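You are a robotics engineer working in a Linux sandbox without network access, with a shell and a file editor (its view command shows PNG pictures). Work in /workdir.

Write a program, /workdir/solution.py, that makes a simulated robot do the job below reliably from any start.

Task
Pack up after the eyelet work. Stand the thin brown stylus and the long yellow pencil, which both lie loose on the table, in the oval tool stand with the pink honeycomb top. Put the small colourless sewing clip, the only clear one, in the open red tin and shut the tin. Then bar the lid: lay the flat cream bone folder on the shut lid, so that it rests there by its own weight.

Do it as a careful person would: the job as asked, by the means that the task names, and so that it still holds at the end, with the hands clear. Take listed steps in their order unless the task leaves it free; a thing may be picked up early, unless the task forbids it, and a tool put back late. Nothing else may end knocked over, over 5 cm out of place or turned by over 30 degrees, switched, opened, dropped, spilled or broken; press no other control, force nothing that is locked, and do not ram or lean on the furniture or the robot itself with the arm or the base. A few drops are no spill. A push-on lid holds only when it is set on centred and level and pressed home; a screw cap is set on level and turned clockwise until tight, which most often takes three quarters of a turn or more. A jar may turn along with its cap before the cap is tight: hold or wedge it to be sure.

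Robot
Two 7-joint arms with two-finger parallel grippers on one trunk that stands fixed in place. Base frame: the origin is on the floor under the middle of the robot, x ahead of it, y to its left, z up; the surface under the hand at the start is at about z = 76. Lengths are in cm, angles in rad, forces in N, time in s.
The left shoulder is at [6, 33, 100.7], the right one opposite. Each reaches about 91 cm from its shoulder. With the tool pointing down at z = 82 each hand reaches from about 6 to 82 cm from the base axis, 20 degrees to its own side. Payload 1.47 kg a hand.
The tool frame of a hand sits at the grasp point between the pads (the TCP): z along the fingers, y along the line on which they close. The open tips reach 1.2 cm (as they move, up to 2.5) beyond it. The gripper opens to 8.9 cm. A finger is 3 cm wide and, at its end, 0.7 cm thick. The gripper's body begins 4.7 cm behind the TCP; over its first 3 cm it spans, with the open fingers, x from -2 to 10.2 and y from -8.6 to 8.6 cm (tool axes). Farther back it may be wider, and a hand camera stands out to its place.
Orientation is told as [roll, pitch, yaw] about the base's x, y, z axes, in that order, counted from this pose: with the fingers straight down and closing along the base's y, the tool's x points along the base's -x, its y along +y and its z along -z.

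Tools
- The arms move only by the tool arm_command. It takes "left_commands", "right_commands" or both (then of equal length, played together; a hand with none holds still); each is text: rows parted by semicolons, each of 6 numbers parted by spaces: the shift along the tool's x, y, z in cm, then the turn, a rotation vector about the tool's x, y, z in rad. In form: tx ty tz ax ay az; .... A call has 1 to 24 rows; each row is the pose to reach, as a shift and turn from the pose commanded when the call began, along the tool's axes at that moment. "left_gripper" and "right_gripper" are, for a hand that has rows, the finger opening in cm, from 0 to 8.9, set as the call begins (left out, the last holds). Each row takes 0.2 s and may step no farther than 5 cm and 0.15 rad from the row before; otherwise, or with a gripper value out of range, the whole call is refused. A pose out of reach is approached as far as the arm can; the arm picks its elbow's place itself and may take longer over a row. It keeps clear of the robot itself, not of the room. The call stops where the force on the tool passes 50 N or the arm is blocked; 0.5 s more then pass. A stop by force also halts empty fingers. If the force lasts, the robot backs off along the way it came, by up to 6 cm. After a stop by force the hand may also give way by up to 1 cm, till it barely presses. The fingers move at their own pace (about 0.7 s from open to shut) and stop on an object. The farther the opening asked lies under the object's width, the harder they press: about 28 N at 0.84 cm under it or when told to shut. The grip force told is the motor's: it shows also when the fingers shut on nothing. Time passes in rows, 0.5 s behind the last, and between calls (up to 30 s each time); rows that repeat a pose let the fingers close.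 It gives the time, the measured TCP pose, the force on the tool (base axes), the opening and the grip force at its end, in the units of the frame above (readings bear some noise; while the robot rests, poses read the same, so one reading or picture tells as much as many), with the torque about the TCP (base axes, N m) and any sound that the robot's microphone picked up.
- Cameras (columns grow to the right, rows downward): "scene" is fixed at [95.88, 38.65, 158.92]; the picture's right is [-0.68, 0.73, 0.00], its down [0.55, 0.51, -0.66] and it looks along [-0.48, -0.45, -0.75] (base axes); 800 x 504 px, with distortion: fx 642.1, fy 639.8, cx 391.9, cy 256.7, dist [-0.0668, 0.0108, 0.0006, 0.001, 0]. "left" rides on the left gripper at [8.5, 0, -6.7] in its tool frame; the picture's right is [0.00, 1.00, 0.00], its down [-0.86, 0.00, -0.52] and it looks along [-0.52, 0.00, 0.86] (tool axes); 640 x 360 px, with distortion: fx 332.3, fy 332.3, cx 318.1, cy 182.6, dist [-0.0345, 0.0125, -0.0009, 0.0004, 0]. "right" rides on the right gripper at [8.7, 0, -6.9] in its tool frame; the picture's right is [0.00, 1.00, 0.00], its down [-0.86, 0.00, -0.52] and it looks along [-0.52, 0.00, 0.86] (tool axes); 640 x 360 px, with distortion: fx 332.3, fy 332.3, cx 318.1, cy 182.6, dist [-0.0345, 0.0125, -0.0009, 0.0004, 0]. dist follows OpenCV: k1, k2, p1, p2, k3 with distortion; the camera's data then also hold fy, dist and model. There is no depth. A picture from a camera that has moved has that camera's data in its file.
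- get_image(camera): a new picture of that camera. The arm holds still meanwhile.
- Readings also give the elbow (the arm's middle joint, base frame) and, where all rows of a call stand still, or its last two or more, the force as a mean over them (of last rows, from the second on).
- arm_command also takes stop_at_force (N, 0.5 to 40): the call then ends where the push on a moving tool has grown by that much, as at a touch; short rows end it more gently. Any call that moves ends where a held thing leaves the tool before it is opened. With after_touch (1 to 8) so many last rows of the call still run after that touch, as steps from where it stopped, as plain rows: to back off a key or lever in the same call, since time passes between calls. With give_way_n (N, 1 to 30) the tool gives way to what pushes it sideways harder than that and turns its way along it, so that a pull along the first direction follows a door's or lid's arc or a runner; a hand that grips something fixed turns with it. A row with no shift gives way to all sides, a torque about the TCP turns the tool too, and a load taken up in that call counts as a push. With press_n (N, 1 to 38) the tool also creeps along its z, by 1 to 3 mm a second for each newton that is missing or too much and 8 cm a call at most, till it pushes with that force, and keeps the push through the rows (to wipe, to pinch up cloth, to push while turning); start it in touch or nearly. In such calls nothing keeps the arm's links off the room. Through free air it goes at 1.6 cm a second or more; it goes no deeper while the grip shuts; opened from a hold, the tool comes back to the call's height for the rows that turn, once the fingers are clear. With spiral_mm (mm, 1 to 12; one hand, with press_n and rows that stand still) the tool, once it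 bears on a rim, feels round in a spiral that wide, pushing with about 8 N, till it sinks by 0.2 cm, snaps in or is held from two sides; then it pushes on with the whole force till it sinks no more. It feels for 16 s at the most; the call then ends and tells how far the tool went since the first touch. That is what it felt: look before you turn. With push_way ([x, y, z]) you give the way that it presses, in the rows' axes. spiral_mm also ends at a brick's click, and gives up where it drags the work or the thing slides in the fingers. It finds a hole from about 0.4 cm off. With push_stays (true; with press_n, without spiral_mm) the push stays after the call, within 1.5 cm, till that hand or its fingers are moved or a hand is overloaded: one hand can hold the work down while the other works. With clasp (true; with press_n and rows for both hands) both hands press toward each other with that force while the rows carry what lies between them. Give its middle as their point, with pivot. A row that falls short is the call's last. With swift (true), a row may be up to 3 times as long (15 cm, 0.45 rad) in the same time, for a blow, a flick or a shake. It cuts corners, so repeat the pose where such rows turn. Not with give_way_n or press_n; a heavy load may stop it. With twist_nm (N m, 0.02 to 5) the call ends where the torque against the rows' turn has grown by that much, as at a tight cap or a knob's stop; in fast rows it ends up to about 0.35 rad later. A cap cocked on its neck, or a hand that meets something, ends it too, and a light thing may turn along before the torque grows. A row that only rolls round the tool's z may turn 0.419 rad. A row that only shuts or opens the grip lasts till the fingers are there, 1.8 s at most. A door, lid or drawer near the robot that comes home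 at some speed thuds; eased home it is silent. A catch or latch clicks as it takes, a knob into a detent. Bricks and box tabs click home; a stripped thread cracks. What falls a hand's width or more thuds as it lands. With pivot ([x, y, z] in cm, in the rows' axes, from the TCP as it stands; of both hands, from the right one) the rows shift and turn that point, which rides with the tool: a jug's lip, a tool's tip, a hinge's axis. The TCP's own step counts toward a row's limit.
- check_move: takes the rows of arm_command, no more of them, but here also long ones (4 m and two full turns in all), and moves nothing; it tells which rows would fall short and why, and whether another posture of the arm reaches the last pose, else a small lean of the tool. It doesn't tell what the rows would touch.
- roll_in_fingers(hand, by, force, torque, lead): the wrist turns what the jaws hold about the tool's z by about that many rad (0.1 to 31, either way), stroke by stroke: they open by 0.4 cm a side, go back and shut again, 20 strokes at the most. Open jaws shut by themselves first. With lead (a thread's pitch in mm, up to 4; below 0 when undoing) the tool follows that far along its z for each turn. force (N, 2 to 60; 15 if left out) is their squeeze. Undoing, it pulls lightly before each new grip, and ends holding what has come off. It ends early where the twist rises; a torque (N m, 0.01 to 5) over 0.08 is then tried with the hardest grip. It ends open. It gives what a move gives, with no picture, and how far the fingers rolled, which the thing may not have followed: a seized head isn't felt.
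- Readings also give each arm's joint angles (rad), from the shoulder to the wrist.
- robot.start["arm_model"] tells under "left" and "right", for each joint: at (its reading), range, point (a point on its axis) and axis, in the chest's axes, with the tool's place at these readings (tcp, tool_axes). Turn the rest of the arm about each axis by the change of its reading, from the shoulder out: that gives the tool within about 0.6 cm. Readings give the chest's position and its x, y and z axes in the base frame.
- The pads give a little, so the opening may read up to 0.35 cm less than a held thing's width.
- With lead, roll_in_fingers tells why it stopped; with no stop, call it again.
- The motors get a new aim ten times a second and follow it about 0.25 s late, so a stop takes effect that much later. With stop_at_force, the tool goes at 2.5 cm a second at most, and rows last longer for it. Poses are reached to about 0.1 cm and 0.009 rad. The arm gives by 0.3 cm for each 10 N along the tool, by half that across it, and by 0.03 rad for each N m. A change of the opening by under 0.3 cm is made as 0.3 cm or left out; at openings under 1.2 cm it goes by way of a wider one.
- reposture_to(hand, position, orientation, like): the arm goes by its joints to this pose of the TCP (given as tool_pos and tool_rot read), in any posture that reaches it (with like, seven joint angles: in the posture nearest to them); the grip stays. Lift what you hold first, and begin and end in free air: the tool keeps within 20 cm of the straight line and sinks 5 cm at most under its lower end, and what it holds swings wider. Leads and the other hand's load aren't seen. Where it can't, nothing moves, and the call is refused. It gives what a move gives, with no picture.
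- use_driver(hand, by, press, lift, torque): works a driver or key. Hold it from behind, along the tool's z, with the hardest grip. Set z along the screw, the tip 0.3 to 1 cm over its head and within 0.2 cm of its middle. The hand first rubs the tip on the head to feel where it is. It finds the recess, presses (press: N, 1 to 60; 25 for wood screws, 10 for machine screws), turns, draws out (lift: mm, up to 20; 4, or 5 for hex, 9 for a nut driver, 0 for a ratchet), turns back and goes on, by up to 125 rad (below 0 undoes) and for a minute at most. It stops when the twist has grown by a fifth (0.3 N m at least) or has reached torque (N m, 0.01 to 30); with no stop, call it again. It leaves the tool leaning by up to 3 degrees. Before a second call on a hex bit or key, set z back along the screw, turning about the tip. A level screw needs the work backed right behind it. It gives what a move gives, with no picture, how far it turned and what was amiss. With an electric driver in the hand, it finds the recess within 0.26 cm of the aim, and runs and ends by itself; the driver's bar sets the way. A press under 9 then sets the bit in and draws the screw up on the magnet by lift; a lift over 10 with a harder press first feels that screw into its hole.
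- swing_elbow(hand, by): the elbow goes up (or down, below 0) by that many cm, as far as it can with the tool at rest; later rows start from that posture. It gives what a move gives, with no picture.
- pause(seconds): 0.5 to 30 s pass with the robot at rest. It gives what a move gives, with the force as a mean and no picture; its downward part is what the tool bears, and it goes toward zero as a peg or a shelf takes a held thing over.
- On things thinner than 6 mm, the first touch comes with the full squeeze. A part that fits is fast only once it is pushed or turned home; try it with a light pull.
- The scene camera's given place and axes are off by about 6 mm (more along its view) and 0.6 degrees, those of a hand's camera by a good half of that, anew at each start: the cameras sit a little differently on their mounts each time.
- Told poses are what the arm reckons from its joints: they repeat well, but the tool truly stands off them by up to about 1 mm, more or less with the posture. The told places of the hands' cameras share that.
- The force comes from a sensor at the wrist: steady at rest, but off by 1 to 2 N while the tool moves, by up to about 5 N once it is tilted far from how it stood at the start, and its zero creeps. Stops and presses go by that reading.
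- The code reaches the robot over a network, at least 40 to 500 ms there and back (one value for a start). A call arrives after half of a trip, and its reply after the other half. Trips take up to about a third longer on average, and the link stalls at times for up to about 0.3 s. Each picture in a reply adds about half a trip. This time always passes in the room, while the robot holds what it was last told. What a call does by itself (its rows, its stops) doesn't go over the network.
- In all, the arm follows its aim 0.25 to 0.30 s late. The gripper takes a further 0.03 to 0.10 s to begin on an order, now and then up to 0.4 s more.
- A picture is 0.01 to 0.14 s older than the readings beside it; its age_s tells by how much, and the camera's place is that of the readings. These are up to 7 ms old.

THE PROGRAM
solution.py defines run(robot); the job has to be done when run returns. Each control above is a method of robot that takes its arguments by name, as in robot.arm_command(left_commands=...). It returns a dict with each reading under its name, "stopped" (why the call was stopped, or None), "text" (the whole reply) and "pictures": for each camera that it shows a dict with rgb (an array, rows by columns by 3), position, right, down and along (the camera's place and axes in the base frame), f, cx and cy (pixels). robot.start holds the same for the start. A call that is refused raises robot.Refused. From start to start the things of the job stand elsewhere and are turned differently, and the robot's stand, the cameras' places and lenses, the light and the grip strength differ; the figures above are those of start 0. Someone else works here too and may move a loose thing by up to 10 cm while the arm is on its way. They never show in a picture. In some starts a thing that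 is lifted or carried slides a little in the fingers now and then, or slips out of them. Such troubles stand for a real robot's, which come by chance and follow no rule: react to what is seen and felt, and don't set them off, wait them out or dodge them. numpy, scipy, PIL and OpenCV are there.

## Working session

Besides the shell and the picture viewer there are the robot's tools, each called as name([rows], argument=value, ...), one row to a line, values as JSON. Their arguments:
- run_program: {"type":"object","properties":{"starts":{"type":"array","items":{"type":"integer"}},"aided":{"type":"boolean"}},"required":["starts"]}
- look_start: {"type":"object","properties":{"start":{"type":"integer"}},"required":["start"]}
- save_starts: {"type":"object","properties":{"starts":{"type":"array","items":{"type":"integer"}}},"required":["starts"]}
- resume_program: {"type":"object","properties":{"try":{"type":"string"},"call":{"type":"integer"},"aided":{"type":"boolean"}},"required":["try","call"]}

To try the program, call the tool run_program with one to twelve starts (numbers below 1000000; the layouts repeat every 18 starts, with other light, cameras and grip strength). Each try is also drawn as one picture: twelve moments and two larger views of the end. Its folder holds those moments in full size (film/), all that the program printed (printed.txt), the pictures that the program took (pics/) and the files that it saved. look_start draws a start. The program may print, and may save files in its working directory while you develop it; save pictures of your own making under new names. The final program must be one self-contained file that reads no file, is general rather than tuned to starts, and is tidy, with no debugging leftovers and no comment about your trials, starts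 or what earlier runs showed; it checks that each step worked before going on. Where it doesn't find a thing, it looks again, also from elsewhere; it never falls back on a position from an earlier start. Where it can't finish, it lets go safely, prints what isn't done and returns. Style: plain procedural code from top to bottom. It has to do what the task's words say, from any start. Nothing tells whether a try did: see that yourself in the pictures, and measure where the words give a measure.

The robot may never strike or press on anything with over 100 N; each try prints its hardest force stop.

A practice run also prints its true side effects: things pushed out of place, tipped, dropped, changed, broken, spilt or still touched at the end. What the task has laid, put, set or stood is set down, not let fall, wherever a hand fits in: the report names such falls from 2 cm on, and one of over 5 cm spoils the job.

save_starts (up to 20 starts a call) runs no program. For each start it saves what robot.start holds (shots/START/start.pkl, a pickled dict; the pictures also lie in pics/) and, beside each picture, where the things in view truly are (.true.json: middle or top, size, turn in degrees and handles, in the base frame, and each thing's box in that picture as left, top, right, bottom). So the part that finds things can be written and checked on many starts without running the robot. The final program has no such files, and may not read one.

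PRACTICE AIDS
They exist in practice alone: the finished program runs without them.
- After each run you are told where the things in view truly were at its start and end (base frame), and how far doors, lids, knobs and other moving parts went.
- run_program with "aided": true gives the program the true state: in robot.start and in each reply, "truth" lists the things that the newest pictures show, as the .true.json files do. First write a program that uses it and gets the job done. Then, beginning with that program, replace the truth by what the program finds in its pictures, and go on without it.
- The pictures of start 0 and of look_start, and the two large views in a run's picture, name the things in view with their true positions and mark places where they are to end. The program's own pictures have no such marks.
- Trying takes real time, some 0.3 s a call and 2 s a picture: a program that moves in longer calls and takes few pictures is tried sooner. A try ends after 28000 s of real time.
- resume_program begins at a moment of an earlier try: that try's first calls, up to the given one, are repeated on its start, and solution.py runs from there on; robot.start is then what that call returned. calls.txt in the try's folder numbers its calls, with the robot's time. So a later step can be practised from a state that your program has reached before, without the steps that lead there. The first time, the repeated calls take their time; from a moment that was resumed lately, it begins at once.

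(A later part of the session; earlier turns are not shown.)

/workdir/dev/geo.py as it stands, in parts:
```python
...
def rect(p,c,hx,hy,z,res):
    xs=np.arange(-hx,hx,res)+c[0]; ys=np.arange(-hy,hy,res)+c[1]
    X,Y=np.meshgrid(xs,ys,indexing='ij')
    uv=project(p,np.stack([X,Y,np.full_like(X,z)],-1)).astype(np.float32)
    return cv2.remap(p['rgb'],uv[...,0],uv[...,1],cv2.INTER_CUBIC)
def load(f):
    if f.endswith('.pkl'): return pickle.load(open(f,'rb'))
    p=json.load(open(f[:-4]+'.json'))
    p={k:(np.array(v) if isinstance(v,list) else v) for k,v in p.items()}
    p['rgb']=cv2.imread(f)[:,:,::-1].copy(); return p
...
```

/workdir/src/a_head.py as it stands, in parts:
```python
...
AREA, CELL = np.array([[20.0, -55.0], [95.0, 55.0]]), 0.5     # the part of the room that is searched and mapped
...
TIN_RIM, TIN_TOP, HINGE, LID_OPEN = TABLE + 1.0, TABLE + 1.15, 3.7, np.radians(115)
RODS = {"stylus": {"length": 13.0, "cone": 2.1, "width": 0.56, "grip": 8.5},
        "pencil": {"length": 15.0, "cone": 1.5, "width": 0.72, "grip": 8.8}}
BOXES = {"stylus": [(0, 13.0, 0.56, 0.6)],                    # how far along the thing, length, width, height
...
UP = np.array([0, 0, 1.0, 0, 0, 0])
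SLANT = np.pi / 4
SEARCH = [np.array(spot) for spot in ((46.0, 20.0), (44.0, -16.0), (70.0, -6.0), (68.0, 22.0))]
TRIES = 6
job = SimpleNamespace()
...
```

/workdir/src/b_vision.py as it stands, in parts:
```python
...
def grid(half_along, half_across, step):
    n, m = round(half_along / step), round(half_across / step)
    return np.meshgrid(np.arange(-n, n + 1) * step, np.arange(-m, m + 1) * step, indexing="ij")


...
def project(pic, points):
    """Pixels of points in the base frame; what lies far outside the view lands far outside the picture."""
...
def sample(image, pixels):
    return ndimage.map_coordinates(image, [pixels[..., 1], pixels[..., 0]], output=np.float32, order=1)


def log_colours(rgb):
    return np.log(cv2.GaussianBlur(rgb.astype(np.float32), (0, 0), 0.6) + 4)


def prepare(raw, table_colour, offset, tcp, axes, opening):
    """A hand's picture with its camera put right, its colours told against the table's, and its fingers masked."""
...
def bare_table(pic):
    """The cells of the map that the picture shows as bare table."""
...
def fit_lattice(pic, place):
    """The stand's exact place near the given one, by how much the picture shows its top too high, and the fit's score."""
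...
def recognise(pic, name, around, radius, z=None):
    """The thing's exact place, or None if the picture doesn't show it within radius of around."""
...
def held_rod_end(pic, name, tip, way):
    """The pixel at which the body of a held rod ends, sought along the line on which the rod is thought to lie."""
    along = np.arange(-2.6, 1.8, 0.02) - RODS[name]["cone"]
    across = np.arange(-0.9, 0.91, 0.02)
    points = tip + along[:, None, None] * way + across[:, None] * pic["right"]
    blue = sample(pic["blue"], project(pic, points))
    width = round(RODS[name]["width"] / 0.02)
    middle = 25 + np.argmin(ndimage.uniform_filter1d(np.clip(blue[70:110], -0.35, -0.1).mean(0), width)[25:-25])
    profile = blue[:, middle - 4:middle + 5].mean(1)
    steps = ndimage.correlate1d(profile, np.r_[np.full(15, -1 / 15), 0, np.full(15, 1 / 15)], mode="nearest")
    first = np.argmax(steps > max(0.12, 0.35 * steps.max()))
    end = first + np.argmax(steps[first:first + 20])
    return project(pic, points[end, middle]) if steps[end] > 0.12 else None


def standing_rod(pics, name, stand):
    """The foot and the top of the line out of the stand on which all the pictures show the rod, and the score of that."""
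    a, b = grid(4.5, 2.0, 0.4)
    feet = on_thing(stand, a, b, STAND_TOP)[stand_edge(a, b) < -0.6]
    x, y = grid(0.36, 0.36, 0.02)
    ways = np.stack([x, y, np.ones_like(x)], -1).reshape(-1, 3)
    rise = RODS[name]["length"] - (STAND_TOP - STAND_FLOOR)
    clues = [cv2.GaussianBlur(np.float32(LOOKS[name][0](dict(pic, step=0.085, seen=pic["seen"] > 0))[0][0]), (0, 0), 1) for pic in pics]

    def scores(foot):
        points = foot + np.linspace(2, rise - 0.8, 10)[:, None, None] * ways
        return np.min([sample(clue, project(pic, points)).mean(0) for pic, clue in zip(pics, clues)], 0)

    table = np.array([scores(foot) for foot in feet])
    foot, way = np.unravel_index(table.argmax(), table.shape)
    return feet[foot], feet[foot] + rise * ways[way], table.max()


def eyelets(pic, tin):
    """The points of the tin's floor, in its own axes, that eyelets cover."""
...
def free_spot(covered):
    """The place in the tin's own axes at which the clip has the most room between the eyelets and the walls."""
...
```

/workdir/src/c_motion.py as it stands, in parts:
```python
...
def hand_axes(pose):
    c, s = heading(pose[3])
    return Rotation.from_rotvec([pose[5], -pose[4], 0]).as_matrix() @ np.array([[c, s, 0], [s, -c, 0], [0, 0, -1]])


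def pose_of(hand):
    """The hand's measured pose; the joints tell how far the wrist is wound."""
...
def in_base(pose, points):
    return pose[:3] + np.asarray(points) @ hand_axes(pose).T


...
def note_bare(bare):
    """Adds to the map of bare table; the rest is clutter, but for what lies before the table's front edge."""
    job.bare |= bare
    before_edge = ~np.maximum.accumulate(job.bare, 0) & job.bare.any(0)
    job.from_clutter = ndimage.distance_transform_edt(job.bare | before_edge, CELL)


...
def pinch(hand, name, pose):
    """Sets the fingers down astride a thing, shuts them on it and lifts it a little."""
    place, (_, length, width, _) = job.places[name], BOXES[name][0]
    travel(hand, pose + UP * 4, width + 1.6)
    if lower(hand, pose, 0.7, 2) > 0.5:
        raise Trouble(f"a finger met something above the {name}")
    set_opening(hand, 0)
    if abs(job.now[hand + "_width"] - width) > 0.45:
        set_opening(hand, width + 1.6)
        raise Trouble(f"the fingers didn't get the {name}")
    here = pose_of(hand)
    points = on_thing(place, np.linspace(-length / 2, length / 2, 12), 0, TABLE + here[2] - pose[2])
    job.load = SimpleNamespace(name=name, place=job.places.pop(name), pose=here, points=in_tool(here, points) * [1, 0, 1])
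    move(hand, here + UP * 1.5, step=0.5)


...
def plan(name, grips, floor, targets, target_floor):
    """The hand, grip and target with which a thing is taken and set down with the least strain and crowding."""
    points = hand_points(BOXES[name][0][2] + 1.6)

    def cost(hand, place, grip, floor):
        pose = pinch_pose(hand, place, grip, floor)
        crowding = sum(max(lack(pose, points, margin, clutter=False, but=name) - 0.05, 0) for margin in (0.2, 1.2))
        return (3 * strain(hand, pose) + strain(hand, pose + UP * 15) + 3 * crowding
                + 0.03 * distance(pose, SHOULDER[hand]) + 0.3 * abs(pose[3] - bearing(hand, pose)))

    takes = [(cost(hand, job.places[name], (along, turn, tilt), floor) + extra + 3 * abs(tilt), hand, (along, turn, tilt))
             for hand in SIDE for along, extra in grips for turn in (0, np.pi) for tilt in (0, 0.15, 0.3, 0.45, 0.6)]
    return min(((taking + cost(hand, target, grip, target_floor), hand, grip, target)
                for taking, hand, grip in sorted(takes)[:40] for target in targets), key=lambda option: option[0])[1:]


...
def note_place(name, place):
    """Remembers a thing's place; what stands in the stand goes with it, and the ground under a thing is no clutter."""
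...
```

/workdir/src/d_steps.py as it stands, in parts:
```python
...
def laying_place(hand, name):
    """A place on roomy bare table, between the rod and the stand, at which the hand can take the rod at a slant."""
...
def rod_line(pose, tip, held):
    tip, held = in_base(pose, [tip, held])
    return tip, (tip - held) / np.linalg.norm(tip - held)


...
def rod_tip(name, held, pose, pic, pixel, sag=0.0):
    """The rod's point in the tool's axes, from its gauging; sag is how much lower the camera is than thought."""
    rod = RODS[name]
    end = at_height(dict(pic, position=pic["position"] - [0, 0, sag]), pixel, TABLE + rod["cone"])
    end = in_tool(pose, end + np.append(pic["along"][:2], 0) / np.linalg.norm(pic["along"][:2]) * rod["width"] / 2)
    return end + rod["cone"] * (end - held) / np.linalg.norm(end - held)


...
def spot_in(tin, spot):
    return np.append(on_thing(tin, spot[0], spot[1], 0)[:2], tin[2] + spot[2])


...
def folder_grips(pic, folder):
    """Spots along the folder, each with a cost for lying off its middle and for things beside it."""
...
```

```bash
    """The pose in which the shut fingers bear on the lid's back at this angle."""
    along = HINGE - 6.0 * np.cos(angle) + 0.7 * np.sin(angle) + 0.75 * min(1, angle / 0.8) + back
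    height = TIN_RIM + 0.1 + 6.0 * np.sin(angle) + 0.7 * np.cos(angle)
    turn = np.pi / 2 * np.sign(wrap(bearing(hand, tin) - tin[2]))
    return pinch_pose(hand, tin, (along, turn, tilt), height)


def shut_tin():
    name = "shut tin" if "shut tin" in job.places else "open tin"
    before = job.places[name]
    tin, _ = find(name)
    tin[2] += np.pi * (name == "shut tin" and abs(wrap(tin[2] - before[2])) > np.pi / 2)
    hand = nearer_hand(tin)
    tilt = min((0, 0.15, 0.3, 0.45), key=lambda t: strain(hand, lid_pose(hand, tin, 0, t)))
    if name == "open tin":
        travel(hand, lid_pose(hand, tin, LID_OPEN, tilt, 2) + UP * 4, 0)
        arc = [lid_pose(hand, tin, angle, tilt) for angle in np.linspace(LID_OPEN, 0.2, 12)]
        if move(hand, lid_pose(hand, tin, LID_OPEN, tilt, 2), *arc, guard=6, step=0.5):
            raise Trouble("the lid met something")
        job.places["shut tin"] = job.places.pop("open tin")
    else:
        travel(hand, lid_pose(hand, tin, 0.4, tilt), 0)
    home = lid_pose(hand, tin, 0, tilt) - UP * 0.65
    move(hand, home - UP * 0.8, guard=12, step=0.2)
    job.lid_home = "click" in job.now["text"] or abs(pose_of(hand)[2] - home[2]) < 0.12


def tin_is_shut():
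    name = "shut tin" if "shut tin" in job.places else "open tin"
    last = job.places[name]
    pic = look(nearer_hand(last), last, LOOKS[name][5])
    for name in ("open tin", "shut tin"):
        place = recognise(pic, name, last, 11)
        if place is not None:
            place[2] += np.pi * (name == "shut tin" and abs(wrap(place[2] - last[2])) > np.pi / 2)
            job.places.pop("open tin", None), job.places.pop("shut tin", None)
            note_place(name, place)
            return name == "shut tin" and job.lid_home
    return False


# ---------------------------------------------------------------- the folder

def folder_grips(pic, folder):
    """Spots along the folder, each with a cost for lying off its middle and for things beside it."""
    a, b = grid(2.0, 0.8, 0.1)
    grips = []
    for along in np.arange(-3.5, 3.6, 0.5):
        beside = [sample(pic["light"], project(pic, on_thing(folder, along + a, side * (2.0 + b), TABLE + 0.5))) for side in (-1, 1)]
        grips.append((along, 0.4 * abs(along) + 25 * ramp(np.array(beside), 0.3, 0.5).mean()))
    return sorted(grips, key=lambda grip: grip[1])[:3]


def lay_folder():
    tin = job.places["shut tin"]
    folder, pic = find("folder")
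    targets = [np.append(tin[:2], tin[2] + turn) for turn in np.arange(0, 2 * np.pi, np.pi / 4)]
    hand, grip, target = plan("folder", folder_grips(pic, folder), TABLE + 0.2, targets, TIN_TOP)
    pinch(hand, "folder", pinch_pose(hand, folder, grip, TABLE + 0.2))
    for _ in range(3):
        travel(hand, pinch_pose(hand, np.append(tin[:2], target[2]), grip, TIN_TOP) + UP * 14)
        before, tin = tin, follow(hand, "shut tin")
        if distance(before, tin) < 1.5:
            break
    target = np.append(tin[:2], target[2])
    if lower(hand, pinch_pose(hand, target, grip, TIN_TOP), 0.6, 3) > 1.5:
        raise Trouble("something is in the way over the lid")
    let_go(hand, target)


def folder_on_lid():
    last = job.places["shut tin"]
    pic = look(job.busy or nearer_hand(last), last, 26)
    tin = recognise(pic, "shut tin", last, 11)
    if tin is None:
        tin, pic = find("shut tin")
    note_place("shut tin", tin)
    folder = recognise(pic, "folder", tin, 4, TIN_TOP + 0.5)
    return folder is not None and tin_edge(*in_thing(tin, folder)) < -0.8


# ---------------------------------------------------------------- the job

def begin(robot):
    job.robot, job.now = robot, dict(robot.start)
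    job.places, job.standing, job.load, job.busy, job.lid_home = {}, {}, None, None, False
    job.shots, job.offset, job.table_colour = {hand: [] for hand in SIDE}, {}, {}
    job.bare = np.zeros(np.round((AREA[1] - AREA[0]) / CELL).astype(int), bool)
    for hand in SIDE:
        raw = robot.start["pictures"][hand]
        job.table_colour[hand] = np.median(log_colours(raw["rgb"]).reshape(-1, 3), 0)
        take_in(hand, raw)


def tried(action, *names):
    """What the action gives; after a trouble, whatever is held is set down and None is given."""
    try:
        return action(*names)
    except Trouble as trouble:
        print(f"Trouble: {trouble}")
        put_back()


def run(robot):
    steps = [("stand the stylus in the stand", stand_rod, rod_stands, ["stylus"]),
             ("stand the pencil in the stand", stand_rod, rod_stands, ["pencil"]),
             ("put the clip in the tin", put_clip, clip_in_tin, []),
             ("shut the tin", shut_tin, tin_is_shut, []),
             ("lay the folder on the lid", lay_folder, folder_on_lid, [])]
    begin(robot)
    tried(park, "right")
    tried(survey)
    while steps:
        words, action, check, names = steps[0]
        for _ in range(TRIES):
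            tried(action, *names)
            if tried(check, *names):
                break
        else:
            break
        print(f"Done: {words}")
        steps.pop(0)
    if job.busy:
        tried(park, job.busy)
    for words, *_ in steps:
        print(f"Not done: {words}")
E
cat > dev/hooks.py <<'E'


# ======== development hooks
import pickle as _pk, time as _tm, sys as _sys
np.set_printoptions(precision=2, suppress=True, linewidth=200)
_N = {'pic': 0, 't0': _tm.time()}
_TN = {'stylus': 'embossing stylus', 'pencil': 'pencil', 'clip': 'sewing clip', 'folder': 'bone folder', 'stand': 'tool stand', 'open tin': 'eyelet tin', 'shut tin': 'eyelet tin'}
_T = {}
def _truth(r):
    for t in (r.get('truth') or []):
        _T[t['name']] = t
def _tt(name):
    t = _T.get(_TN.get(name, name))
    return t and (t['centre'], t.get('yaw'), t.get('tilt'))
def _who():
    f = _sys._getframe(2); o = []
    while f and f.f_code.co_name not in ('run', 'tried'):
        if not f.f_code.co_name.startswith(('<', '_', 'w')): o.append(f.f_code.co_name)
        f = f.f_back
    return '/'.join(o[::-1])
_command = command
def command(hand, rows, opening=None, guard=None):
    try:
        return _command(hand, rows, opening, guard)
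    finally:
        r = job.now; _truth(r)
        extra = [l for l in r.get('text', '').split('\n') if l.startswith('heard') or 'out of reach' in l or 'short' in l]
        print('  %6.1f' % r['t'], _who(), hand[0], len(rows), pose_of(hand), 'w', r[hand + '_width'], 'F', r[hand + '_wrist_force'], 'J', np.array(r[hand + '_joint angles']), (r.get('stopped') or '')[:14], extra or '', _tt(job.load.name) if job.load and _T else '')
def picture(hand):
    r = job.robot.get_image(camera=hand); _truth(r)
    raw = r['pictures'][hand]; pic = take_in(hand, raw)
    _N['pic'] += 1; pose = pose_of(hand); name = 'p%02d_%s' % (_N['pic'], _who().replace('/', '-'))
    _pk.dump(dict(raw=dict(raw, rgb=cv2.imencode('.png', raw['rgb'])[1]), hand=hand, pose=pose, opening=job.now[hand + '_width'], offset=job.offset[hand], colour=job.table_colour[hand], truth=r.get('truth'), places=dict(job.places), standing=dict(job.standing), bare=job.bare.copy(), load=job.load and dict(vars(job.load))), open(name + '.pkl', 'wb'))
    print('  PIC', name, 'offset', job.offset[hand], 'real %.0f' % (_tm.time() - _N['t0']))
    return pic
def _log(fn, show):
    def w(*a, **k):
        r = fn(*a, **k); print('    ', fn.__name__, show(a, r)); return r
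    return w
match = _log(match, lambda a, r: (a[1], r[0], round(float(r[1]), 2)))
recognise = _log(recognise, lambda a, r: (a[1], r, _tt(a[1])))
fit_lattice = _log(fit_lattice, lambda a, r: (r[0], round(float(r[1]), 2), round(float(r[2]), 2)))
fit_rim = _log(fit_rim, lambda a, r: (r[0], round(float(r[1]), 2)))
held_rod_end = _log(held_rod_end, lambda a, r: (r, _tt(a[1])))
rod_tip = _log(rod_tip, lambda a, r: (r, in_base(a[2], r)))
standing_rod = _log(standing_rod, lambda a, r: (a[1], r, _tt(a[1])))
plan = _log(plan, lambda a, r: r)
laying_place = _log(laying_place, lambda a, r: r)
free_spot = _log(free_spot, lambda a, r: r)
lower = _log(lower, lambda a, r: round(float(r), 2))
E
cat > dev/build.sh <<'E'
#!/bin/sh
cd /workdir
cat src/a_head.py src/b_vision.py src/c_motion.py src/d_steps.py > final.py
if [ "$1" = final ]; then cp final.py solution.py; else cat final.py dev/hooks.py > solution.py; fi
python -c "import ast;ast.parse(open('solution.py').read())" && wc -l final.py
E
chmod +x dev/build.sh; dev/build.sh
```

```text
1081 final.py
```

```bash
cd /workdir; cat > dev/lib.py <<'E'
import sys; sys.path.insert(0,'dev')
from geo import load, rect
import json,pickle,time,glob
exec(''.join(open('src/'+f).read() for f in('a_head.py','b_vision.py','c_motion.py','d_steps.py')))
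np.set_printoptions(precision=2,suppress=True,linewidth=170)
R0=np.diag([-1.,1,-1])
def shot(p,h,last=None):
    l=last or p['last']; return p,np.array(l[h+'_tool_pos']),Rotation.from_euler('xyz',l[h+'_tool_rot']).as_matrix()@R0,l[h+'_width']
def old(n,h,run='005_start0'):
    st=pickle.load(open('shots/0/start.pkl','rb'))
    p,tcp,ax,w=shot(load(f'runs/{run}/{n}.pkl'),h); job.now=p['last']
    return prepare(p,np.median(log_colours(st['pictures'][h]['rgb']).reshape(-1,3),0),{'right':np.array([0.5,-0.118,-0.59]),'left':np.array([0.716,-0.088,-0.92])}[h],tcp,ax,w)
def new(f):
    d=pickle.load(open(f,'rb')); raw=dict(d['raw'],rgb=cv2.imdecode(d['raw']['rgb'],1))
    pic=prepare(raw,d['colour'],d['offset'],d['pose'][:3],hand_axes(d['pose']),d['opening']); pic['d']=d
    pic['T']={t['name']:t for t in d['truth'] or []}
    return pic
E
cat > dev/t10.py <<'E'
exec(open('dev/lib.py').read())
job.bare=np.zeros(np.round((AREA[1]-AREA[0])/CELL).astype(int),bool); job.places={}; job.standing={}; job.load=None
ims=[]
for n,h in[('survey','right'),('emb_v','right'),('tin_v','left'),('bf_v','right')]:
    p=old(n,h); b=bare_table(p); note_bare(b)
    im=rect(p,AREA.mean(0),37.5,55,76,0.5).copy(); im[b]=im[b]*0.5+[0,100,0]; ims.append(cv2.resize(im,None,fx=3,fy=3))
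cv2.imwrite('dev/a.png',np.vstack([np.hstack(ims[:2]),np.hstack(ims[2:])])[:,:,::-1])
for n,name,tip in[('emb','stylus',[4.776,0,8.309]),('pen','pencil',[4.832,0,8.306])]:
    tip=np.array(tip); held=tip-RODS[name]['grip']*np.array([1,0,1])/2**.5
    for k in('touch','before','hover'):
        p=old(n+'_'+k,'right'); pose=pose_of('right'); px=held_rod_end(p,name,*rod_line(pose,tip,held))
        print(n,k,pose,px,[ (t['centre'],t['tilt']) for t in p['truth'] if name in t['name']])
        if k=='touch': g=(pose,p,px); t2=rod_tip(name,held,*g); print('tip',t2,in_base(pose,t2))
        if k=='hover':
            st,sag,fit=fit_lattice(p,np.array([60,-8,np.pi/2])); print(st,sag,fit,fit_lattice(dict(p,position=p['position']-[0,0,sag]),st)); print(in_base(pose,rod_tip(name,held,*g,sag)))
ps=[old('standing','right'),old('final','right')]
for name in RODS:
    t0=time.time(); print(name,standing_rod(ps,name,np.array([60,-8,np.pi/2])),time.time()-t0,standing_rod([old('survey','right')],name,np.array([60,-8,np.pi/2])))
p=old('tin_v','left'); tin=recognise(p,'open tin',np.array([55,10]),3); e=eyelets(p,tin); print(tin,len(e),free_spot(e))
p=old('bf_v','right'); f=recognise(p,'folder',np.array([78,-16]),3); g=folder_grips(p,f); print(f,g)
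for n,pl in {'stand':(60,-8,np.pi/2),'open tin':(55,10,np.pi/2),'clip':(56,22,np.pi/2),'pencil':(42.5,-21.8,0),'stylus':(41,-0.9,0),'folder':f}.items(): note_place(n,np.array(pl))
t0=time.time(); s=laying_place('right','stylus'); print(s,time.time()-t0); print(plan('stylus',[(0,0)],76,[s],76),time.time()-t0)
s=free_spot(e); print(plan('clip',[(0,0)],76,[spot_in(tin,s+[0,0,t]) for t in(0,np.pi)],77.1),time.time()-t0)
job.places['shut tin']=job.places.pop('open tin')
print(plan('folder',g,76.2,[np.append(tin[:2],tin[2]+t) for t in np.arange(0,2*np.pi,np.pi/4)],77.15),time.time()-t0)
E
python dev/t10.py
```

```text
emb touch [52.17 -5.82 85.33  3.14  0.79  0.  ] [316.85 129.51] [([54.8, -5.8, 82.5], 0)]
tip [ 4.66 -0.21  8.54] [54.93 -6.03 76.  ]
emb before [52.21 -5.88 89.54  3.14  0.79  0.  ] [318.94 129.27] [([54.8, -5.9, 86.7], 0)]
emb hover [57.1  -5.82 89.24  3.14  0.79  0.  ] [319.58 129.35] [([59.7, -5.8, 86.4], 0)]
[59.78 -8.09  1.58] -0.11194043937936507 0.9519128617273267 (array([59.97, -8.11,  1.58]), np.float64(0.001690939035307644), np.float64(0.9519113320840037))
[60.22 -6.03 79.92]
pen touch [ 52.28 -11.31  85.25   3.14   0.79  -0.01] [318.2  118.55] [([54.8, -11.4, 83.5], 1)]
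tip [ 4.61 -0.19  8.47] [ 55.01 -11.56  76.  ]
pen before [ 52.2  -11.53  89.55   3.14   0.78   0.  ] [318.88 118.33] [([54.7, -11.5, 87.8], 1)]
pen hover [ 57.23 -11.4   89.3    3.14   0.78   0.  ] [317.35 118.46] [([59.7, -11.4, 87.5], 1)]
[59.71 -8.1   1.58] -0.15779946495276814 0.9127328917357573 (array([59.97, -8.04,  1.58]), np.float64(0.0004235531736876281), np.float64(0.9127328907873686))
[ 60.36 -11.54  80.05]
stylus (array([ 60.4, -11.6,  79.4]), array([60.2, -9.2, 89.4]), np.float32(0.18289098)) 0.5785436630249023 (array([61.6, -8.4, 79.4]), array([ 65.2, -11.4,  89.4]), np.float32(0.006741361))
pencil (array([ 60.4, -12.4,  79.4]), array([ 60.4 , -10.24,  91.4 ]), np.float32(0.59163207)) 0.5738017559051514 (array([ 60.4, -12.4,  79.4]), array([ 56.08, -16.72,  91.4 ]), np.float32(0.0))
[54.9   9.84  1.57] 310 [-1.12 -2.08  0.  ]
[ 78.5  -16.03   3.25] [(np.float64(-3.5), np.float64(2.9581128597259525)), (np.float64(-3.0), np.float64(3.529850435256958)), (np.float64(3.5), np.float64(3.8024081230163578))]
[46.   -6.    1.52] 0.07426619529724121
('right', (0, 0, 0), array([46.  , -6.  ,  1.52])) 0.1042628288269043
('left', (0, 0, 0), array([56.98,  8.72,  4.71])) 0.16704225540161133
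('right', (np.float64(-3.5), 3.141592653589793, 0.45), array([54.9 ,  9.84,  3.93])) 0.4583559036254883
```

View /workdir/dev/a.png

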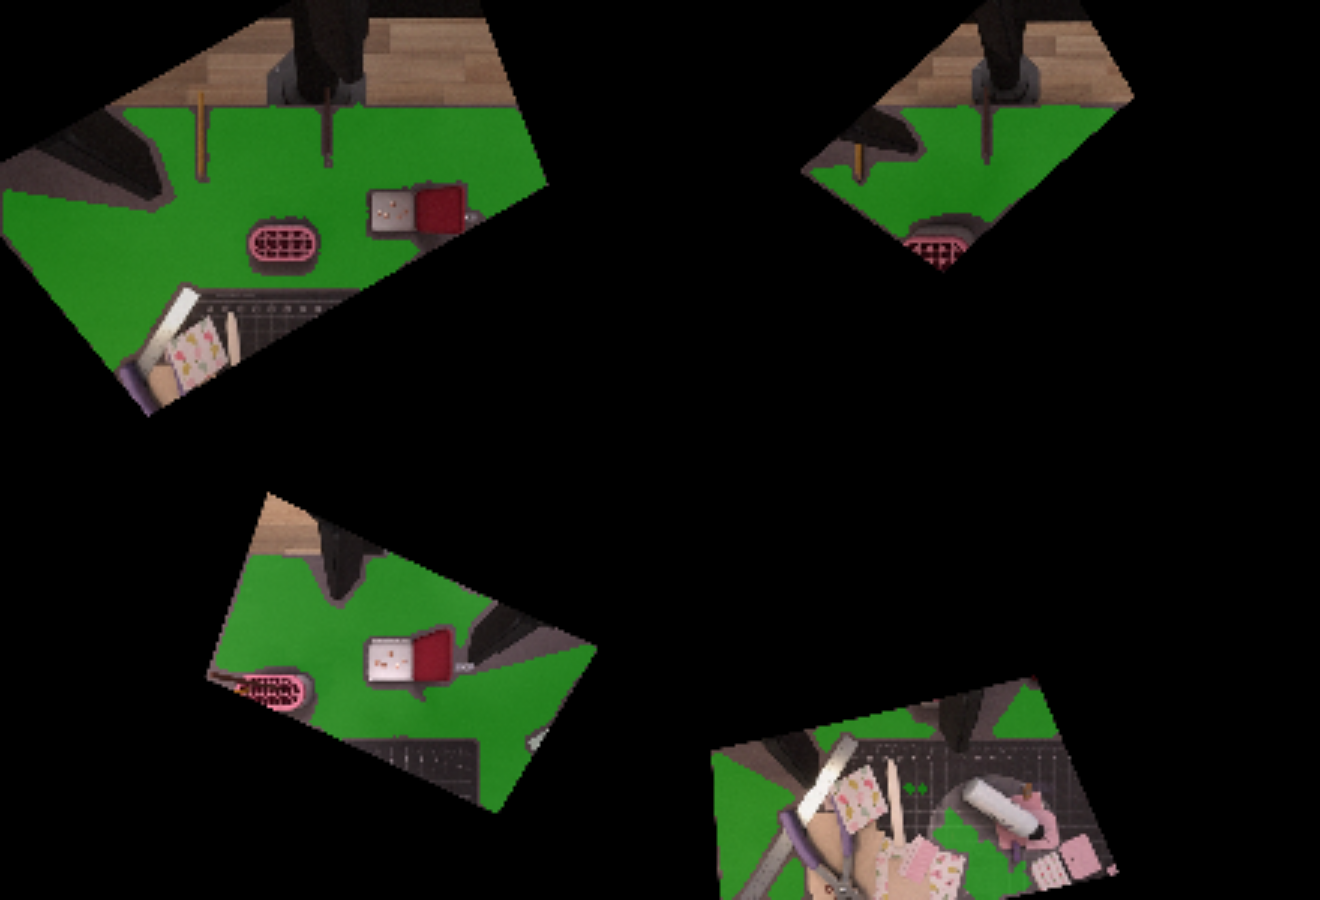

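```bash
cd /workdir; python - <<'E'
import re
p='src/a_head.py'; s=open(p).read()
s=s.replace('"cone": 2.1,','"cone": 2.27,').replace('"cone": 1.5,','"cone": 1.77,')
s=s.replace("SLANT = np.pi / 4\n","SLANT, GAP = np.pi / 4, 1.4\n")
open(p,'w').write(s)
p='src/b_vision.py'; s=open(p).read()
a=s.index('    along = np.arange(-2.6, 1.8'); b=s.index('def standing_rod')
s=s[:a]+'''    points = tip + (np.arange(-2.6, 1.8, 0.02)[:, None] - RODS[name]["cone"]) * way
    profile = np.mean([sample(pic["blue"], project(pic, points + across * pic["right"])) for across in (-0.08, 0, 0.08)], 0)
    steps = ndimage.correlate1d(profile, np.r_[np.full(15, -1 / 15), 0, np.full(15, 1 / 15)], mode="nearest")
    first = np.argmax(steps > max(0.12, 0.35 * steps.max()))
    end = first + np.argmax(steps[first:first + 20])
    return project(pic, points[end]) if steps[end] > 0.12 else None


'''+s[b:]
open(p,'w').write(s)
p='src/c_motion.py'; s=open(p).read()
s=s.replace('width + 1.6','width + GAP').replace('[0][2] + 1.6','[0][2] + GAP').replace('gap=1.5','gap=GAP')
open(p,'w').write(s)
p='src/d_steps.py'; s=open(p).read()
s=s.replace('a, b = grid(2.0, 0.8, 0.1)','a, b = grid(1.5, 0.6, 0.1)').replace('side * (2.0 + b)','side * (1.8 + b)')
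s=s.replace('''/ np.linalg.norm(pic["along"][:2]) * rod["width"] / 2)
''','''/ np.linalg.norm(pic["along"][:2]) * rod["width"] / 2) * [1, 0, 1]
''')
open(p,'w').write(s)
E
python dev/t10.py | tail -22; dev/build.sh
```

```text
emb touch [52.17 -5.82 85.33  3.14  0.79  0.  ] [320.31 129.31] [([54.8, -5.8, 82.5], 0)]
tip [ 5.06 -0.    8.14] [54.36 -5.82 76.  ]
emb before [52.21 -5.88 89.54  3.14  0.79  0.  ] [321.11 129.48] [([54.8, -5.9, 86.7], 0)]
emb hover [57.1  -5.82 89.24  3.14  0.79  0.  ] [320.88 129.15] [([59.7, -5.8, 86.4], 0)]
[59.78 -8.09  1.58] -0.11194043937936507 0.9519128617273267 (array([59.97, -8.11,  1.58]), np.float64(0.001690939035307644), np.float64(0.9519113320840037))
[59.65 -5.81 79.91]
pen touch [ 52.28 -11.31  85.25   3.14   0.79  -0.01] [321.65 119.15] [([54.8, -11.4, 83.5], 1)]
tip [ 5.06 -0.    8.02] [ 54.36 -11.36  76.  ]
pen before [ 52.2  -11.53  89.55   3.14   0.78   0.  ] [320.18 118.53] [([54.7, -11.5, 87.8], 1)]
pen hover [ 57.23 -11.4   89.3    3.14   0.78   0.  ] [320.79 118.66] [([59.7, -11.4, 87.5], 1)]
[59.71 -8.1   1.58] -0.15779946495276814 0.9127328917357573 (array([59.97, -8.04,  1.58]), np.float64(0.0004235531736876281), np.float64(0.9127328907873686))
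[ 59.73 -11.35  80.05]
stylus (array([ 60.4, -11.6,  79.4]), array([60.2, -9.2, 89.4]), np.float32(0.18289098)) 0.5347506999969482 (array([61.6, -8.4, 79.4]), array([ 65.2, -11.4,  89.4]), np.float32(0.006741361))
pencil (array([ 60.4, -12.4,  79.4]), array([ 60.4 , -10.24,  91.4 ]), np.float32(0.59163207)) 0.5326080322265625 (array([ 60.4, -12.4,  79.4]), array([ 56.08, -16.72,  91.4 ]), np.float32(0.0))
[54.9   9.84  1.57] 310 [-1.12 -2.08  0.  ]
[ 78.5  -16.03   3.25] [(np.float64(-3.0), np.float64(1.4843634486198427)), (np.float64(-3.5), np.float64(1.6396551370620729)), (np.float64(3.5), np.float64(1.9862579941749574))]
[46.   -6.    1.52] 0.09837627410888672
('right', (0, 0, 0), array([46.  , -6.  ,  1.52])) 0.14192461967468262
('left', (0, 0, 0), array([56.98,  8.72,  4.71])) 0.22761178016662598
('right', (np.float64(3.5), 3.141592653589793, 0.3), array([54.9 ,  9.84,  3.93])) 0.5897812843322754
1076 final.py
```

run_program(starts=[0,3,5], aided=true)

```text
start 0: the program ran to its end; ended at 385 s after 176 calls; force stops 0; side effects: none; picture: runs/006_start0/film.png
truly, at the start (base frame, cm): pencil middle [42.5, -21.8, 76.4], turned -90.0 degrees; tool stand middle [60.0, -8.0, 77.7], turned -90.0 degrees; embossing stylus middle [41.0, -0.9, 76.3], turned -90.0 degrees; sewing clip middle [56.0, 22.0, 76.3], turned -90.0 degrees; eyelet tin middle [55.0, 10.0, 76.5], turned -90.0 degrees; tin lid middle [55.0, 15.4, 80.4], turned to 115.0 degrees (shut 0.0, open 115.0); bone folder middle [78.6, -16.1, 76.5], turned -174.0 degrees; clip jaw middle [56.0, 21.8, 76.6], turned to -0.0 degrees (shut 0.0, open 32.0); eyelet middle [55.0, 12.2, 76.3], turned -53.0 degrees; eyelet middle [53.8, 10.0, 76.3], turned -53.0 degrees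; eyelet middle [55.9, 11.1, 76.3], turned -53.0 degrees; eyelet middle [55.7, 8.9, 76.3], turned -53.0 degrees; eyelet middle [55.3, 7.8, 76.3], turned -53.0 degrees; plain gift tag middle [68.3, 36.5, 76.0], turned 121.0 degrees; tag end middle [70.6, 37.9, 76.0], turned to 0.0 degrees (shut 0.0, open 80.0)
truly, at the end (base frame, cm): pencil middle [60.3, -11.2, 83.9], turned 162.0 degrees; tool stand middle [60.0, -8.0, 77.7], turned -90.0 degrees; embossing stylus middle [61.0, -4.4, 82.1], turned -177.0 degrees; eyelet tin middle [54.9, 10.1, 76.5], turned -91.0 degrees; tin lid middle [54.9, 10.1, 77.2], turned to 1.2 degrees (shut 0.0, open 115.0); bone folder middle [55.0, 10.1, 77.6], turned 135.0 degrees; plain gift tag middle [68.3, 36.5, 76.0], turned 121.0 degrees
truly, parts that move: tin lid turns from 0 (shut) to 115 (open) degrees: 115 at the start, 0.1 to 115 on the way, 1.2 at the end; clip jaw turns from 0 (shut) to 32 (open) degrees: -0 at the start, -0 to 2 on the way, -0 at the end; tag end turns from 0 (shut) to 80 (open) degrees: 0 at the start, 0 to 0 on the way, -0 at the end; clip jaw turns from 0 (shut) to 32 (open) degrees: -0 at the start, -0 to -0 on the way, -0 at the end; clip jaw turns from 0 (shut) to 32 (open) degrees: 2 at the start, 2 to 2 on the way, 2 at the end; booklet cover turns from 0 (shut) to 178 (open) degrees: -0 at the start, -0 to -0 on the way, -0 at the end; pliers handle turns from 0 (shut) to 8 (open) degrees: -0 at the start, -0 to -0 on the way, -0 at the end; clip jaw turns from 0 (shut) to 32 (open) degrees: -0 at the start, -0 to -0 on the way, -0 at the end
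9.8 lay_folder/pinch/lower/move l 7 [65.55  7.19 78.47  0.55  0.    0.  ] w 3.25 F [-0.1, 0.1, 0.1] J [ 0.56  0.83 -0.22  1.38  0.19  0.95  0.86] stopped in row  
     lower -0.25
   360.9 lay_folder/pinch/set_opening l 1 [65.58  7.21 78.53  0.56  0.   -0.  ] w 1.85 F [0.2, 0.2, 1.3] J [ 0.56  0.83 -0.21  1.37  0.19  0.96  0.86]   
   362.5 lay_folder/pinch/move l 4 [65.48  7.19 79.96  0.56 -0.   -0.  ] w 1.85 F [0.0, -0.2, -0.4] J [ 0.56  0.81 -0.22  1.37  0.19  0.99  0.86]   ([65.6, 7.2, 77.9], -148.0, 179)
   364.2 lay_folder/travel/move l 4 [65.51  7.14 85.28  0.56 -0.    0.  ] w 1.85 F [0.0, -0.1, -0.1] J [ 0.56  0.74 -0.23  1.32  0.17  1.1   0.87]   ([65.5, 7.2, 83.2], -148.0, 179)
   367.4 lay_folder/travel/move l 12 [54.81 10.12 93.57 -0.78  0.    0.  ] w 1.85 F [0.1, 0.2, -0.4] J [ 0.44  0.26 -0.01  1.81 -0.    1.08 -0.34]   ([54.9, 10.2, 91.5], 135.0, 179)
  PIC p28_lay_folder-follow offset [ 0.62 -0.17 -0.96] real 693
     match ('shut tin', array([54.85, 10.14,  1.55]), 0.48)
     recognise ('shut tin', array([54.85, 10.14,  1.55]), ([54.9, 10.1, 76.5], -91.0, 0))
   374.0 lay_folder/lower/move l 5 [54.99 10.15 80.65 -0.78  0.   -0.  ] w 1.85 F [0.2, -0.2, -0.4] J [ 0.43  0.44  0.    1.95 -0.    0.75 -0.34]   ([55.0, 10.2, 78.5], 135.0, 179)
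   376.1 lay_folder/lower/move l 7 [54.95 10.11 79.77 -0.79  0.   -0.  ] w 1.85 F [0.5, 0.0, 0.5] J [ 0.43  0.46  0.01  1.95 -0.    0.73 -0.35] stopped in row  ([55.0, 10.1, 77.7], 135.0, 179)
     lower 0.1
   377.3 lay_folder/let_go/set_opening l 1 [54.87 10.19 79.8  -0.79  0.   -0.  ] w 3.27 F [0.2, 0.1, 0.3] J [ 0.43  0.45  0.01  1.96 -0.    0.73 -0.35]   
   378.6 folder_on_lid/look/travel/move l 3 [54.88 10.19 88.6  -0.79  0.   -0.  ] w 3.27 F [0.2, -0.2, -0.4] J [ 0.42  0.31  0.01  1.88 -0.01  0.94 -0.35]   
   381.0 folder_on_lid/look/travel/move l 8 [53.07 10.92 92.07 -0.44  0.39 -0.19] w 8.88 F [-0.1, -0.3, -0.3] J [ 0.45 -0.01 -0.01  2.36  0.01  0.36 -0.01]   
  PIC p29_folder_on_lid-look offset [ 0.62 -0.17 -0.96] real 718
     match ('shut tin', array([54.77, 10.06,  1.54]), 0.72)
     recognise ('shut tin', array([54.77, 10.06,  1.54]), ([54.9, 10.1, 76.5], -91.0, 0))
     match ('folder', array([54.9 , 10.11,  2.35]), 0.94)
     recognise ('folder', array([54.9 , 10.11,  2.35]), ([55.0, 10.1, 77.6], 135.0, 179))
Done: lay the folder on the lid
   384.9 park/travel/move l 10 [ 34.94  37.96 100.11   0.01   0.     0.  ] w 8.88 F [0.1, -0.2, -0.4] J [ 0.12 -0.66 -0.23  2.51 -0.15  1.28 -0.02]

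start 3: the program ran to its end; ended at 438 s after 212 calls; force stops 0; side effects: none; picture: runs/006_start3/film.png
truly, at the start (base frame, cm): pencil middle [32.5, -31.8, 76.4], turned -90.0 degrees; tool stand middle [50.0, -18.0, 77.7], turned -90.0 degrees; embossing stylus middle [31.0, -10.9, 76.3], turned -90.0 degrees; sewing clip middle [46.0, 12.0, 76.3], turned -90.0 degrees; eyelet tin middle [45.0, 0.0, 76.5], turned -90.0 degrees; tin lid middle [45.0, 5.4, 80.4], turned to 115.0 degrees (shut 0.0, open 115.0); bone folder middle [68.6, -26.1, 76.5], turned -174.0 degrees; eyelet middle [45.0, 2.2, 76.3], turned -53.0 degrees; clip jaw middle [46.0, 11.8, 76.6], turned to -0.0 degrees (shut 0.0, open 32.0); eyelet middle [43.8, 0.0, 76.3], turned -53.0 degrees; eyelet middle [45.9, 1.1, 76.3], turned -53.0 degrees; eyelet middle [45.7, -1.1, 76.3], turned -53.0 degrees; eyelet middle [45.3, -2.2, 76.3], turned -53.0 degrees; pear card middle [67.5, -31.8, 77.6], turned 23.0 degrees; glue bottle middle [70.1, -8.6, 78.2], turned 146.0 degrees; plain gift tag middle [58.3, 26.5, 76.0], turned 121.0 degrees
truly, at the end (base frame, cm): pencil middle [49.7, -21.4, 83.9], turned 139.0 degrees; tool stand middle [50.0, -18.0, 77.7], turned -90.0 degrees; embossing stylus middle [50.3, -16.0, 82.9], turned 173.0 degrees; eyelet tin middle [45.3, -0.2, 76.5], turned -90.0 degrees; tin lid middle [45.3, -0.2, 77.2], turned to 0.8 degrees (shut 0.0, open 115.0); bone folder middle [45.3, -0.1, 77.6], turned -134.0 degrees; plain gift tag middle [58.3, 26.5, 76.0], turned 121.0 degrees; plain gift tag middle [61.0, 36.2, 76.0], turned 38.0 degrees; tag end middle [60.6, 27.9, 76.0], turned to 0.0 degrees (shut 0.0, open 80.0); tag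 end middle [62.6, 34.1, 76.0], turned to 0.0 degrees (shut 0.0, open 80.0); album page middle [62.5, 46.5, 76.0], turned -73.0 degrees; pear card middle [67.4, -31.7, 77.5], turned 22.0 degrees; rubber stamp middle [60.0, -66.0, 79.2], turned -80.0 degrees; garden photo middle [70.5, 28.5, 76.0], turned -109.0 degrees; ruler middle [71.6, -42.1, 76.2], turned -33.0 degrees; beach photo middle [72.0, 37.5, 76.0], turned -66.0 degrees
truly, parts that move: tin lid turns from 0 (shut) to 115 (open) degrees: 115 at the start, 0.4 to 115 on the way, 0.8 at the end; clip jaw turns from 0 (shut) to 32 (open) degrees: -0 at the start, -0 to 2 on the way, 2 at the end; tag end turns from 0 (shut) to 80 (open) degrees: 0 at the start, 0 to 0 on the way, 0 at the end; tag end turns from 0 (shut) to 80 (open) degrees: 0 at the start, 0 to 0 on the way, 0 at the end; clip jaw turns from 0 (shut) to 32 (open) degrees: 2 at the start, 2 to 2 on the way, 2 at the end; booklet cover turns from 0 (shut) to 178 (open) degrees: -0 at the start, -0 to -0 on the way, -0 at the end; clip jaw turns from 0 (shut) to 32 (open) degrees: 2.1 at the start, 2.1 to 2.1 on the way, 2.1 at the end; tag end turns from 0 (shut) to 80 (open) degrees: -0 at the start, -0 to -0 on the way, -0 at the end
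w  
     lower 0.05
   413.1 lay_folder/pinch/set_opening r 1 [ 71.54 -25.82  78.75   0.11  -0.    -0.  ] w 1.84 F [-0.2, -0.8, 1.7] J [ 0.4   0.91 -0.43  1.29  0.39  1.03 -0.2 ]   
   414.6 lay_folder/pinch/move r 4 [ 71.57 -25.86  80.22   0.11  -0.    -0.  ] w 1.84 F [-0.3, 0.1, -0.2] J [ 0.4   0.89 -0.44  1.28  0.38  1.06 -0.19]   ([68.6, -26.2, 77.9], -174.0, 1)
   416.1 lay_folder/travel/move r 4 [ 71.52 -25.79  85.23   0.11  -0.    -0.  ] w 1.84 F [-0.3, 0.1, -0.3] J [ 0.4   0.82 -0.45  1.24  0.35  1.16 -0.18]   ([68.6, -26.1, 83.0], -174.0, 1)
   420.2 lay_folder/travel/move r 17 [46.95  2.   93.63  0.8   0.01 -0.  ] w 1.84 F [-0.2, -0.3, 0.0] J [ 0.96  0.26 -0.28  1.82  0.07  1.07 -0.14]   ([44.9, -0.1, 91.4], -134.0, 1)
  PIC p46_lay_folder-follow offset [-0.15 -0.22  0.23] real 847
     match ('shut tin', array([45.04,  0.07,  1.59]), 0.62)
     recognise ('shut tin', array([45.04,  0.07,  1.59]), ([45.1, 0.0, 76.5], -90.0, 0))
   426.6 lay_folder/lower/move r 5 [47.07  2.24 80.71  0.8  -0.    0.01] w 1.84 F [-0.3, -0.1, 0.1] J [ 0.95  0.46 -0.26  1.94  0.17  0.76 -0.21]   ([45.0, 0.2, 78.4], -134.0, 1)
   428.5 lay_folder/lower/move r 7 [47.19  2.22 79.82  0.8  -0.01 -0.  ] w 1.84 F [-0.2, -0.3, 1.2] J [ 0.94  0.48 -0.25  1.93  0.17  0.76 -0.21] stopped in row  ([45.1, 0.1, 77.6], -134.0, 1)
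     lower 0.15
   429.6 lay_folder/let_go/set_opening r 1 [47.18  2.21 79.81  0.8  -0.01 -0.  ] w 3.21 F [-0.1, 0.0, 0.0] J [ 0.94  0.48 -0.25  1.93  0.17  0.76 -0.21]   
   431.1 folder_on_lid/look/travel/move r 4 [47.13  2.24 91.2   0.8  -0.01 -0.  ] w 3.21 F [-0.2, -0.2, -0.1] J [ 0.95  0.3  -0.27  1.83  0.09  1.03 -0.16]   
   433.0 folder_on_lid/look/travel/move r 6 [44.01 -0.71 92.12  0.7   0.3   0.25] w 8.88 F [-0.6, -0.3, 0.0] J [ 0.98 -0.06 -0.28  2.4  -0.05  0.41  0.04]   
  PIC p47_folder_on_lid-look offset [-0.15 -0.22  0.23] real 873
     match ('shut tin', array([45.2 , -0.18,  1.59]), 0.68)
     recognise ('shut tin', array([45.2 , -0.18,  1.59]), ([45.3, -0.2, 76.5], -90.0, 0))
     match ('folder', array([45.17, -0.08,  3.95]), 0.7)
     recognise ('folder', array([45.17, -0.08,  3.95]), ([45.3, -0.1, 77.6], -134.0, 1))
Done: lay the folder on the lid
   435.3 park/travel/move r 3 [44.04 -0.69 98.54  0.7   0.3   0.25] w 8.88 F [-0.4, 0.0, 0.2] J [ 0.96 -0.17 -0.25  2.3  -0.08  0.61  0.06]   
   438.4 park/travel/move r 12 [ 34.85 -38.06  99.94  -0.    -0.     0.  ] w 8.88 F [-0.1, -0.1, 0.3] J [ 0.47 -0.74 -0.5   2.49 -0.34  1.34  0.17]

start 5: the program ran to its end; ended at 456 s after 219 calls; force stops 0; side effects: none; picture: runs/006_start5/film.png
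truly, at the start (base frame, cm): pencil middle [42.5, -11.8, 76.4], turned -90.0 degrees; tool stand middle [60.0, 2.0, 77.7], turned -90.0 degrees; embossing stylus middle [41.0, 9.1, 76.3], turned -90.0 degrees; sewing clip middle [56.0, 32.0, 76.3], turned -90.0 degrees; eyelet tin middle [55.0, 20.0, 76.5], turned -90.0 degrees; tin lid middle [55.0, 25.4, 80.4], turned to 115.0 degrees (shut 0.0, open 115.0); bone folder middle [78.6, -6.1, 76.5], turned -174.0 degrees; clip jaw middle [56.0, 31.8, 76.6], turned to -0.0 degrees (shut 0.0, open 32.0); eyelet middle [53.8, 20.0, 76.3], turned -53.0 degrees; eyelet middle [55.0, 22.2, 76.3], turned -53.0 degrees; eyelet middle [55.9, 21.1, 76.3], turned -53.0 degrees; eyelet middle [55.7, 18.9, 76.3], turned -53.0 degrees; eyelet middle [55.3, 17.8, 76.3], turned -53.0 degrees
truly, at the end (base frame, cm): pencil middle [60.2, -1.5, 83.9], turned 175.0 degrees; tool stand middle [60.0, 2.0, 77.7], turned -90.0 degrees; embossing stylus middle [60.2, 3.8, 82.9], turned -162.0 degrees; sewing clip middle [53.7, 18.1, 76.6], turned -16.0 degrees; eyelet tin middle [55.0, 20.0, 76.5], turned -90.0 degrees; tin lid middle [55.0, 25.4, 80.4], turned to 115.0 degrees (shut 0.0, open 115.0); bone folder middle [78.6, -6.1, 76.5], turned -174.0 degrees; eyelet middle [52.5, 20.6, 76.3], turned 31.0 degrees; eyelet middle [55.0, 22.2, 76.3], turned -53.0 degrees; eyelet middle [53.8, 20.0, 76.3], turned -53.0 degrees; eyelet middle [55.9, 21.1, 76.3], turned -53.0 degrees; clip jaw middle [53.9, 18.0, 76.3], turned to -0.0 degrees (shut 0.0, open 32.0); eyelet middle [55.7, 18.9, 76.3], turned -53.0 degrees; plain gift tag middle [68.3, 46.5, 76.0], turned 121.0 degrees; rubber stamp middle [70.0, -46.0, 79.2], turned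 -80.0 degrees; tag end middle [70.6, 47.9, 76.0], turned to 0.0 degrees (shut 0.0, open 80.0)
truly, parts that move: tin lid turns from 0 (shut) to 115 (open) degrees: 115 at the start, 115 to 115 on the way, 115 at the end; clip jaw turns from 0 (shut) to 32 (open) degrees: -0 at the start, -0 to 2.1 on the way, -0 at the end; clip jaw turns from 0 (shut) to 32 (open) degrees: -0 at the start, -0 to -0 on the way, -0 at the end; clip jaw turns from 0 (shut) to 32 (open) degrees: 2 at the start, 2 to 2 on the way, 2 at the end; tag end turns from 0 (shut) to 80 (open) degrees: 0 at the start, 0 to 0 on the way, 0 at the end; pliers handle turns from 0 (shut) to 8 (open) degrees: -0 at the start, -0 to -0 on the way, -0 at the end; clip jaw turns from 0 (shut) to 32 (open) degrees: -0 at the start, -0 to -0 on the way, -0 at the end; clip jaw turns from 0 (shut) to 32 (open) degrees: -0 at the start, -0 to -0 on the way, -0 at the end
3 -0.32] w 8.88 F [0.4, -0.4, -0.1] J [ 0.84  0.64 -0.42  1.67  1.05  0.13 -0.81]   
  PIC p38_put_clip-find-look offset [-0.51 -0.04  0.26] real 790
     match ('clip', array([80.62,  0.57,  3.09]), 0.61)
     recognise ('clip', array([80.62,  0.57,  3.09]), ([76.7, 15.2, 76.5], 4.0, 2))
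     plan ('left', (0, 3.141592653589793, 0.6), array([54.01, 18.29,  2.62]))
   428.6 put_clip/pinch/travel/move l 2 [73.11  3.83 95.75 -0.41  0.73 -0.32] w 8.88 F [0.5, -0.2, -0.2] J [ 0.91  0.6  -0.53  1.67  0.95  0.2  -0.7 ]   
   430.6 put_clip/pinch/travel/move l 6 [80.41  0.55 95.76 -0.05  0.6  -0.03] w 2.36 F [0.4, -0.4, 0.2] J [ 0.83  1.09 -0.87  0.87  0.63  0.84  0.21]   
   436.4 put_clip/pinch/travel/move l 5 [80.46  0.45 82.94 -0.05  0.6  -0.04] w 2.36 F [0.2, -0.1, 0.1] J [ 0.85  1.24 -0.8   0.98  0.72  0.6   0.17]   
   438.4 put_clip/pinch/lower/move l 2 [80.41  0.61 79.92 -0.05  0.6  -0.03] w 2.36 F [0.5, -0.2, 0.0] J [ 0.84  1.29 -0.78  0.96  0.72  0.56  0.18]   
   440.2 put_clip/pinch/lower/move l 7 [80.41  0.54 79.14 -0.05  0.6  -0.03] w 2.36 F [0.4, -0.2, 0.3] J [ 0.83  1.31 -0.77  0.96  0.71  0.55  0.18] stopped in row  
     lower 0.21
   441.5 put_clip/pinch/set_opening l 1 [80.41  0.54 79.14 -0.05  0.6  -0.03] w 0.0 F [0.4, -0.4, -0.1] J [ 0.83  1.31 -0.77  0.96  0.71  0.55  0.18]   
   442.9 put_clip/pinch/set_opening l 1 [80.41  0.54 79.15 -0.05  0.6  -0.03] w 2.4 F [0.4, -0.4, -0.2] J [ 0.83  1.31 -0.77  0.96  0.71  0.55  0.18]   
Trouble: the fingers didn't get the clip
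   445.6 clip_in_tin/find/look/travel/move l 6 [80.43  0.58 96.82 -0.05  0.6  -0.03] w 2.4 F [0.3, -0.2, -0.1] J [ 0.81  1.07 -0.83  0.84  0.58  0.86  0.22]   
   448.5 clip_in_tin/find/look/travel/move l 10 [53.4  20.24 96.86 -0.25  0.36 -0.1 ] w 8.88 F [0.1, -0.3, -0.1] J [ 2.3   0.33 -2.08  2.33  0.5   0.65 -0.35]   
   451.9 clip_in_tin/find/look/travel/move l 3 [53.54 20.49 90.21 -0.26  0.36 -0.09] w 8.88 F [0.4, -0.2, 0.2] J [ 2.12  0.14 -1.84  2.42  0.3   0.4  -0.22]   
  PIC p39_clip_in_tin-find-look offset [-0.51 -0.04  0.26] real 851
     match ('open tin', array([54.93, 20.17,  1.58]), 1.22)
     fit_rim (array([54.91, 20.11,  1.57]), 0.4)
     recognise ('open tin', array([54.91, 20.11,  1.57]), ([55.0, 20.0, 76.5], -90.0, 0))
   455.5 park/travel/move l 8 [ 35.04  38.01 100.01  -0.01   0.    -0.  ] w 8.88 F [0.4, -0.2, 0.1] J [ 2.3   0.75 -2.63  2.49  0.36  1.34 -0.54]   
Not done: put the clip in the tin
Not done: shut the tin
Not done: lay the folder on the lid
```

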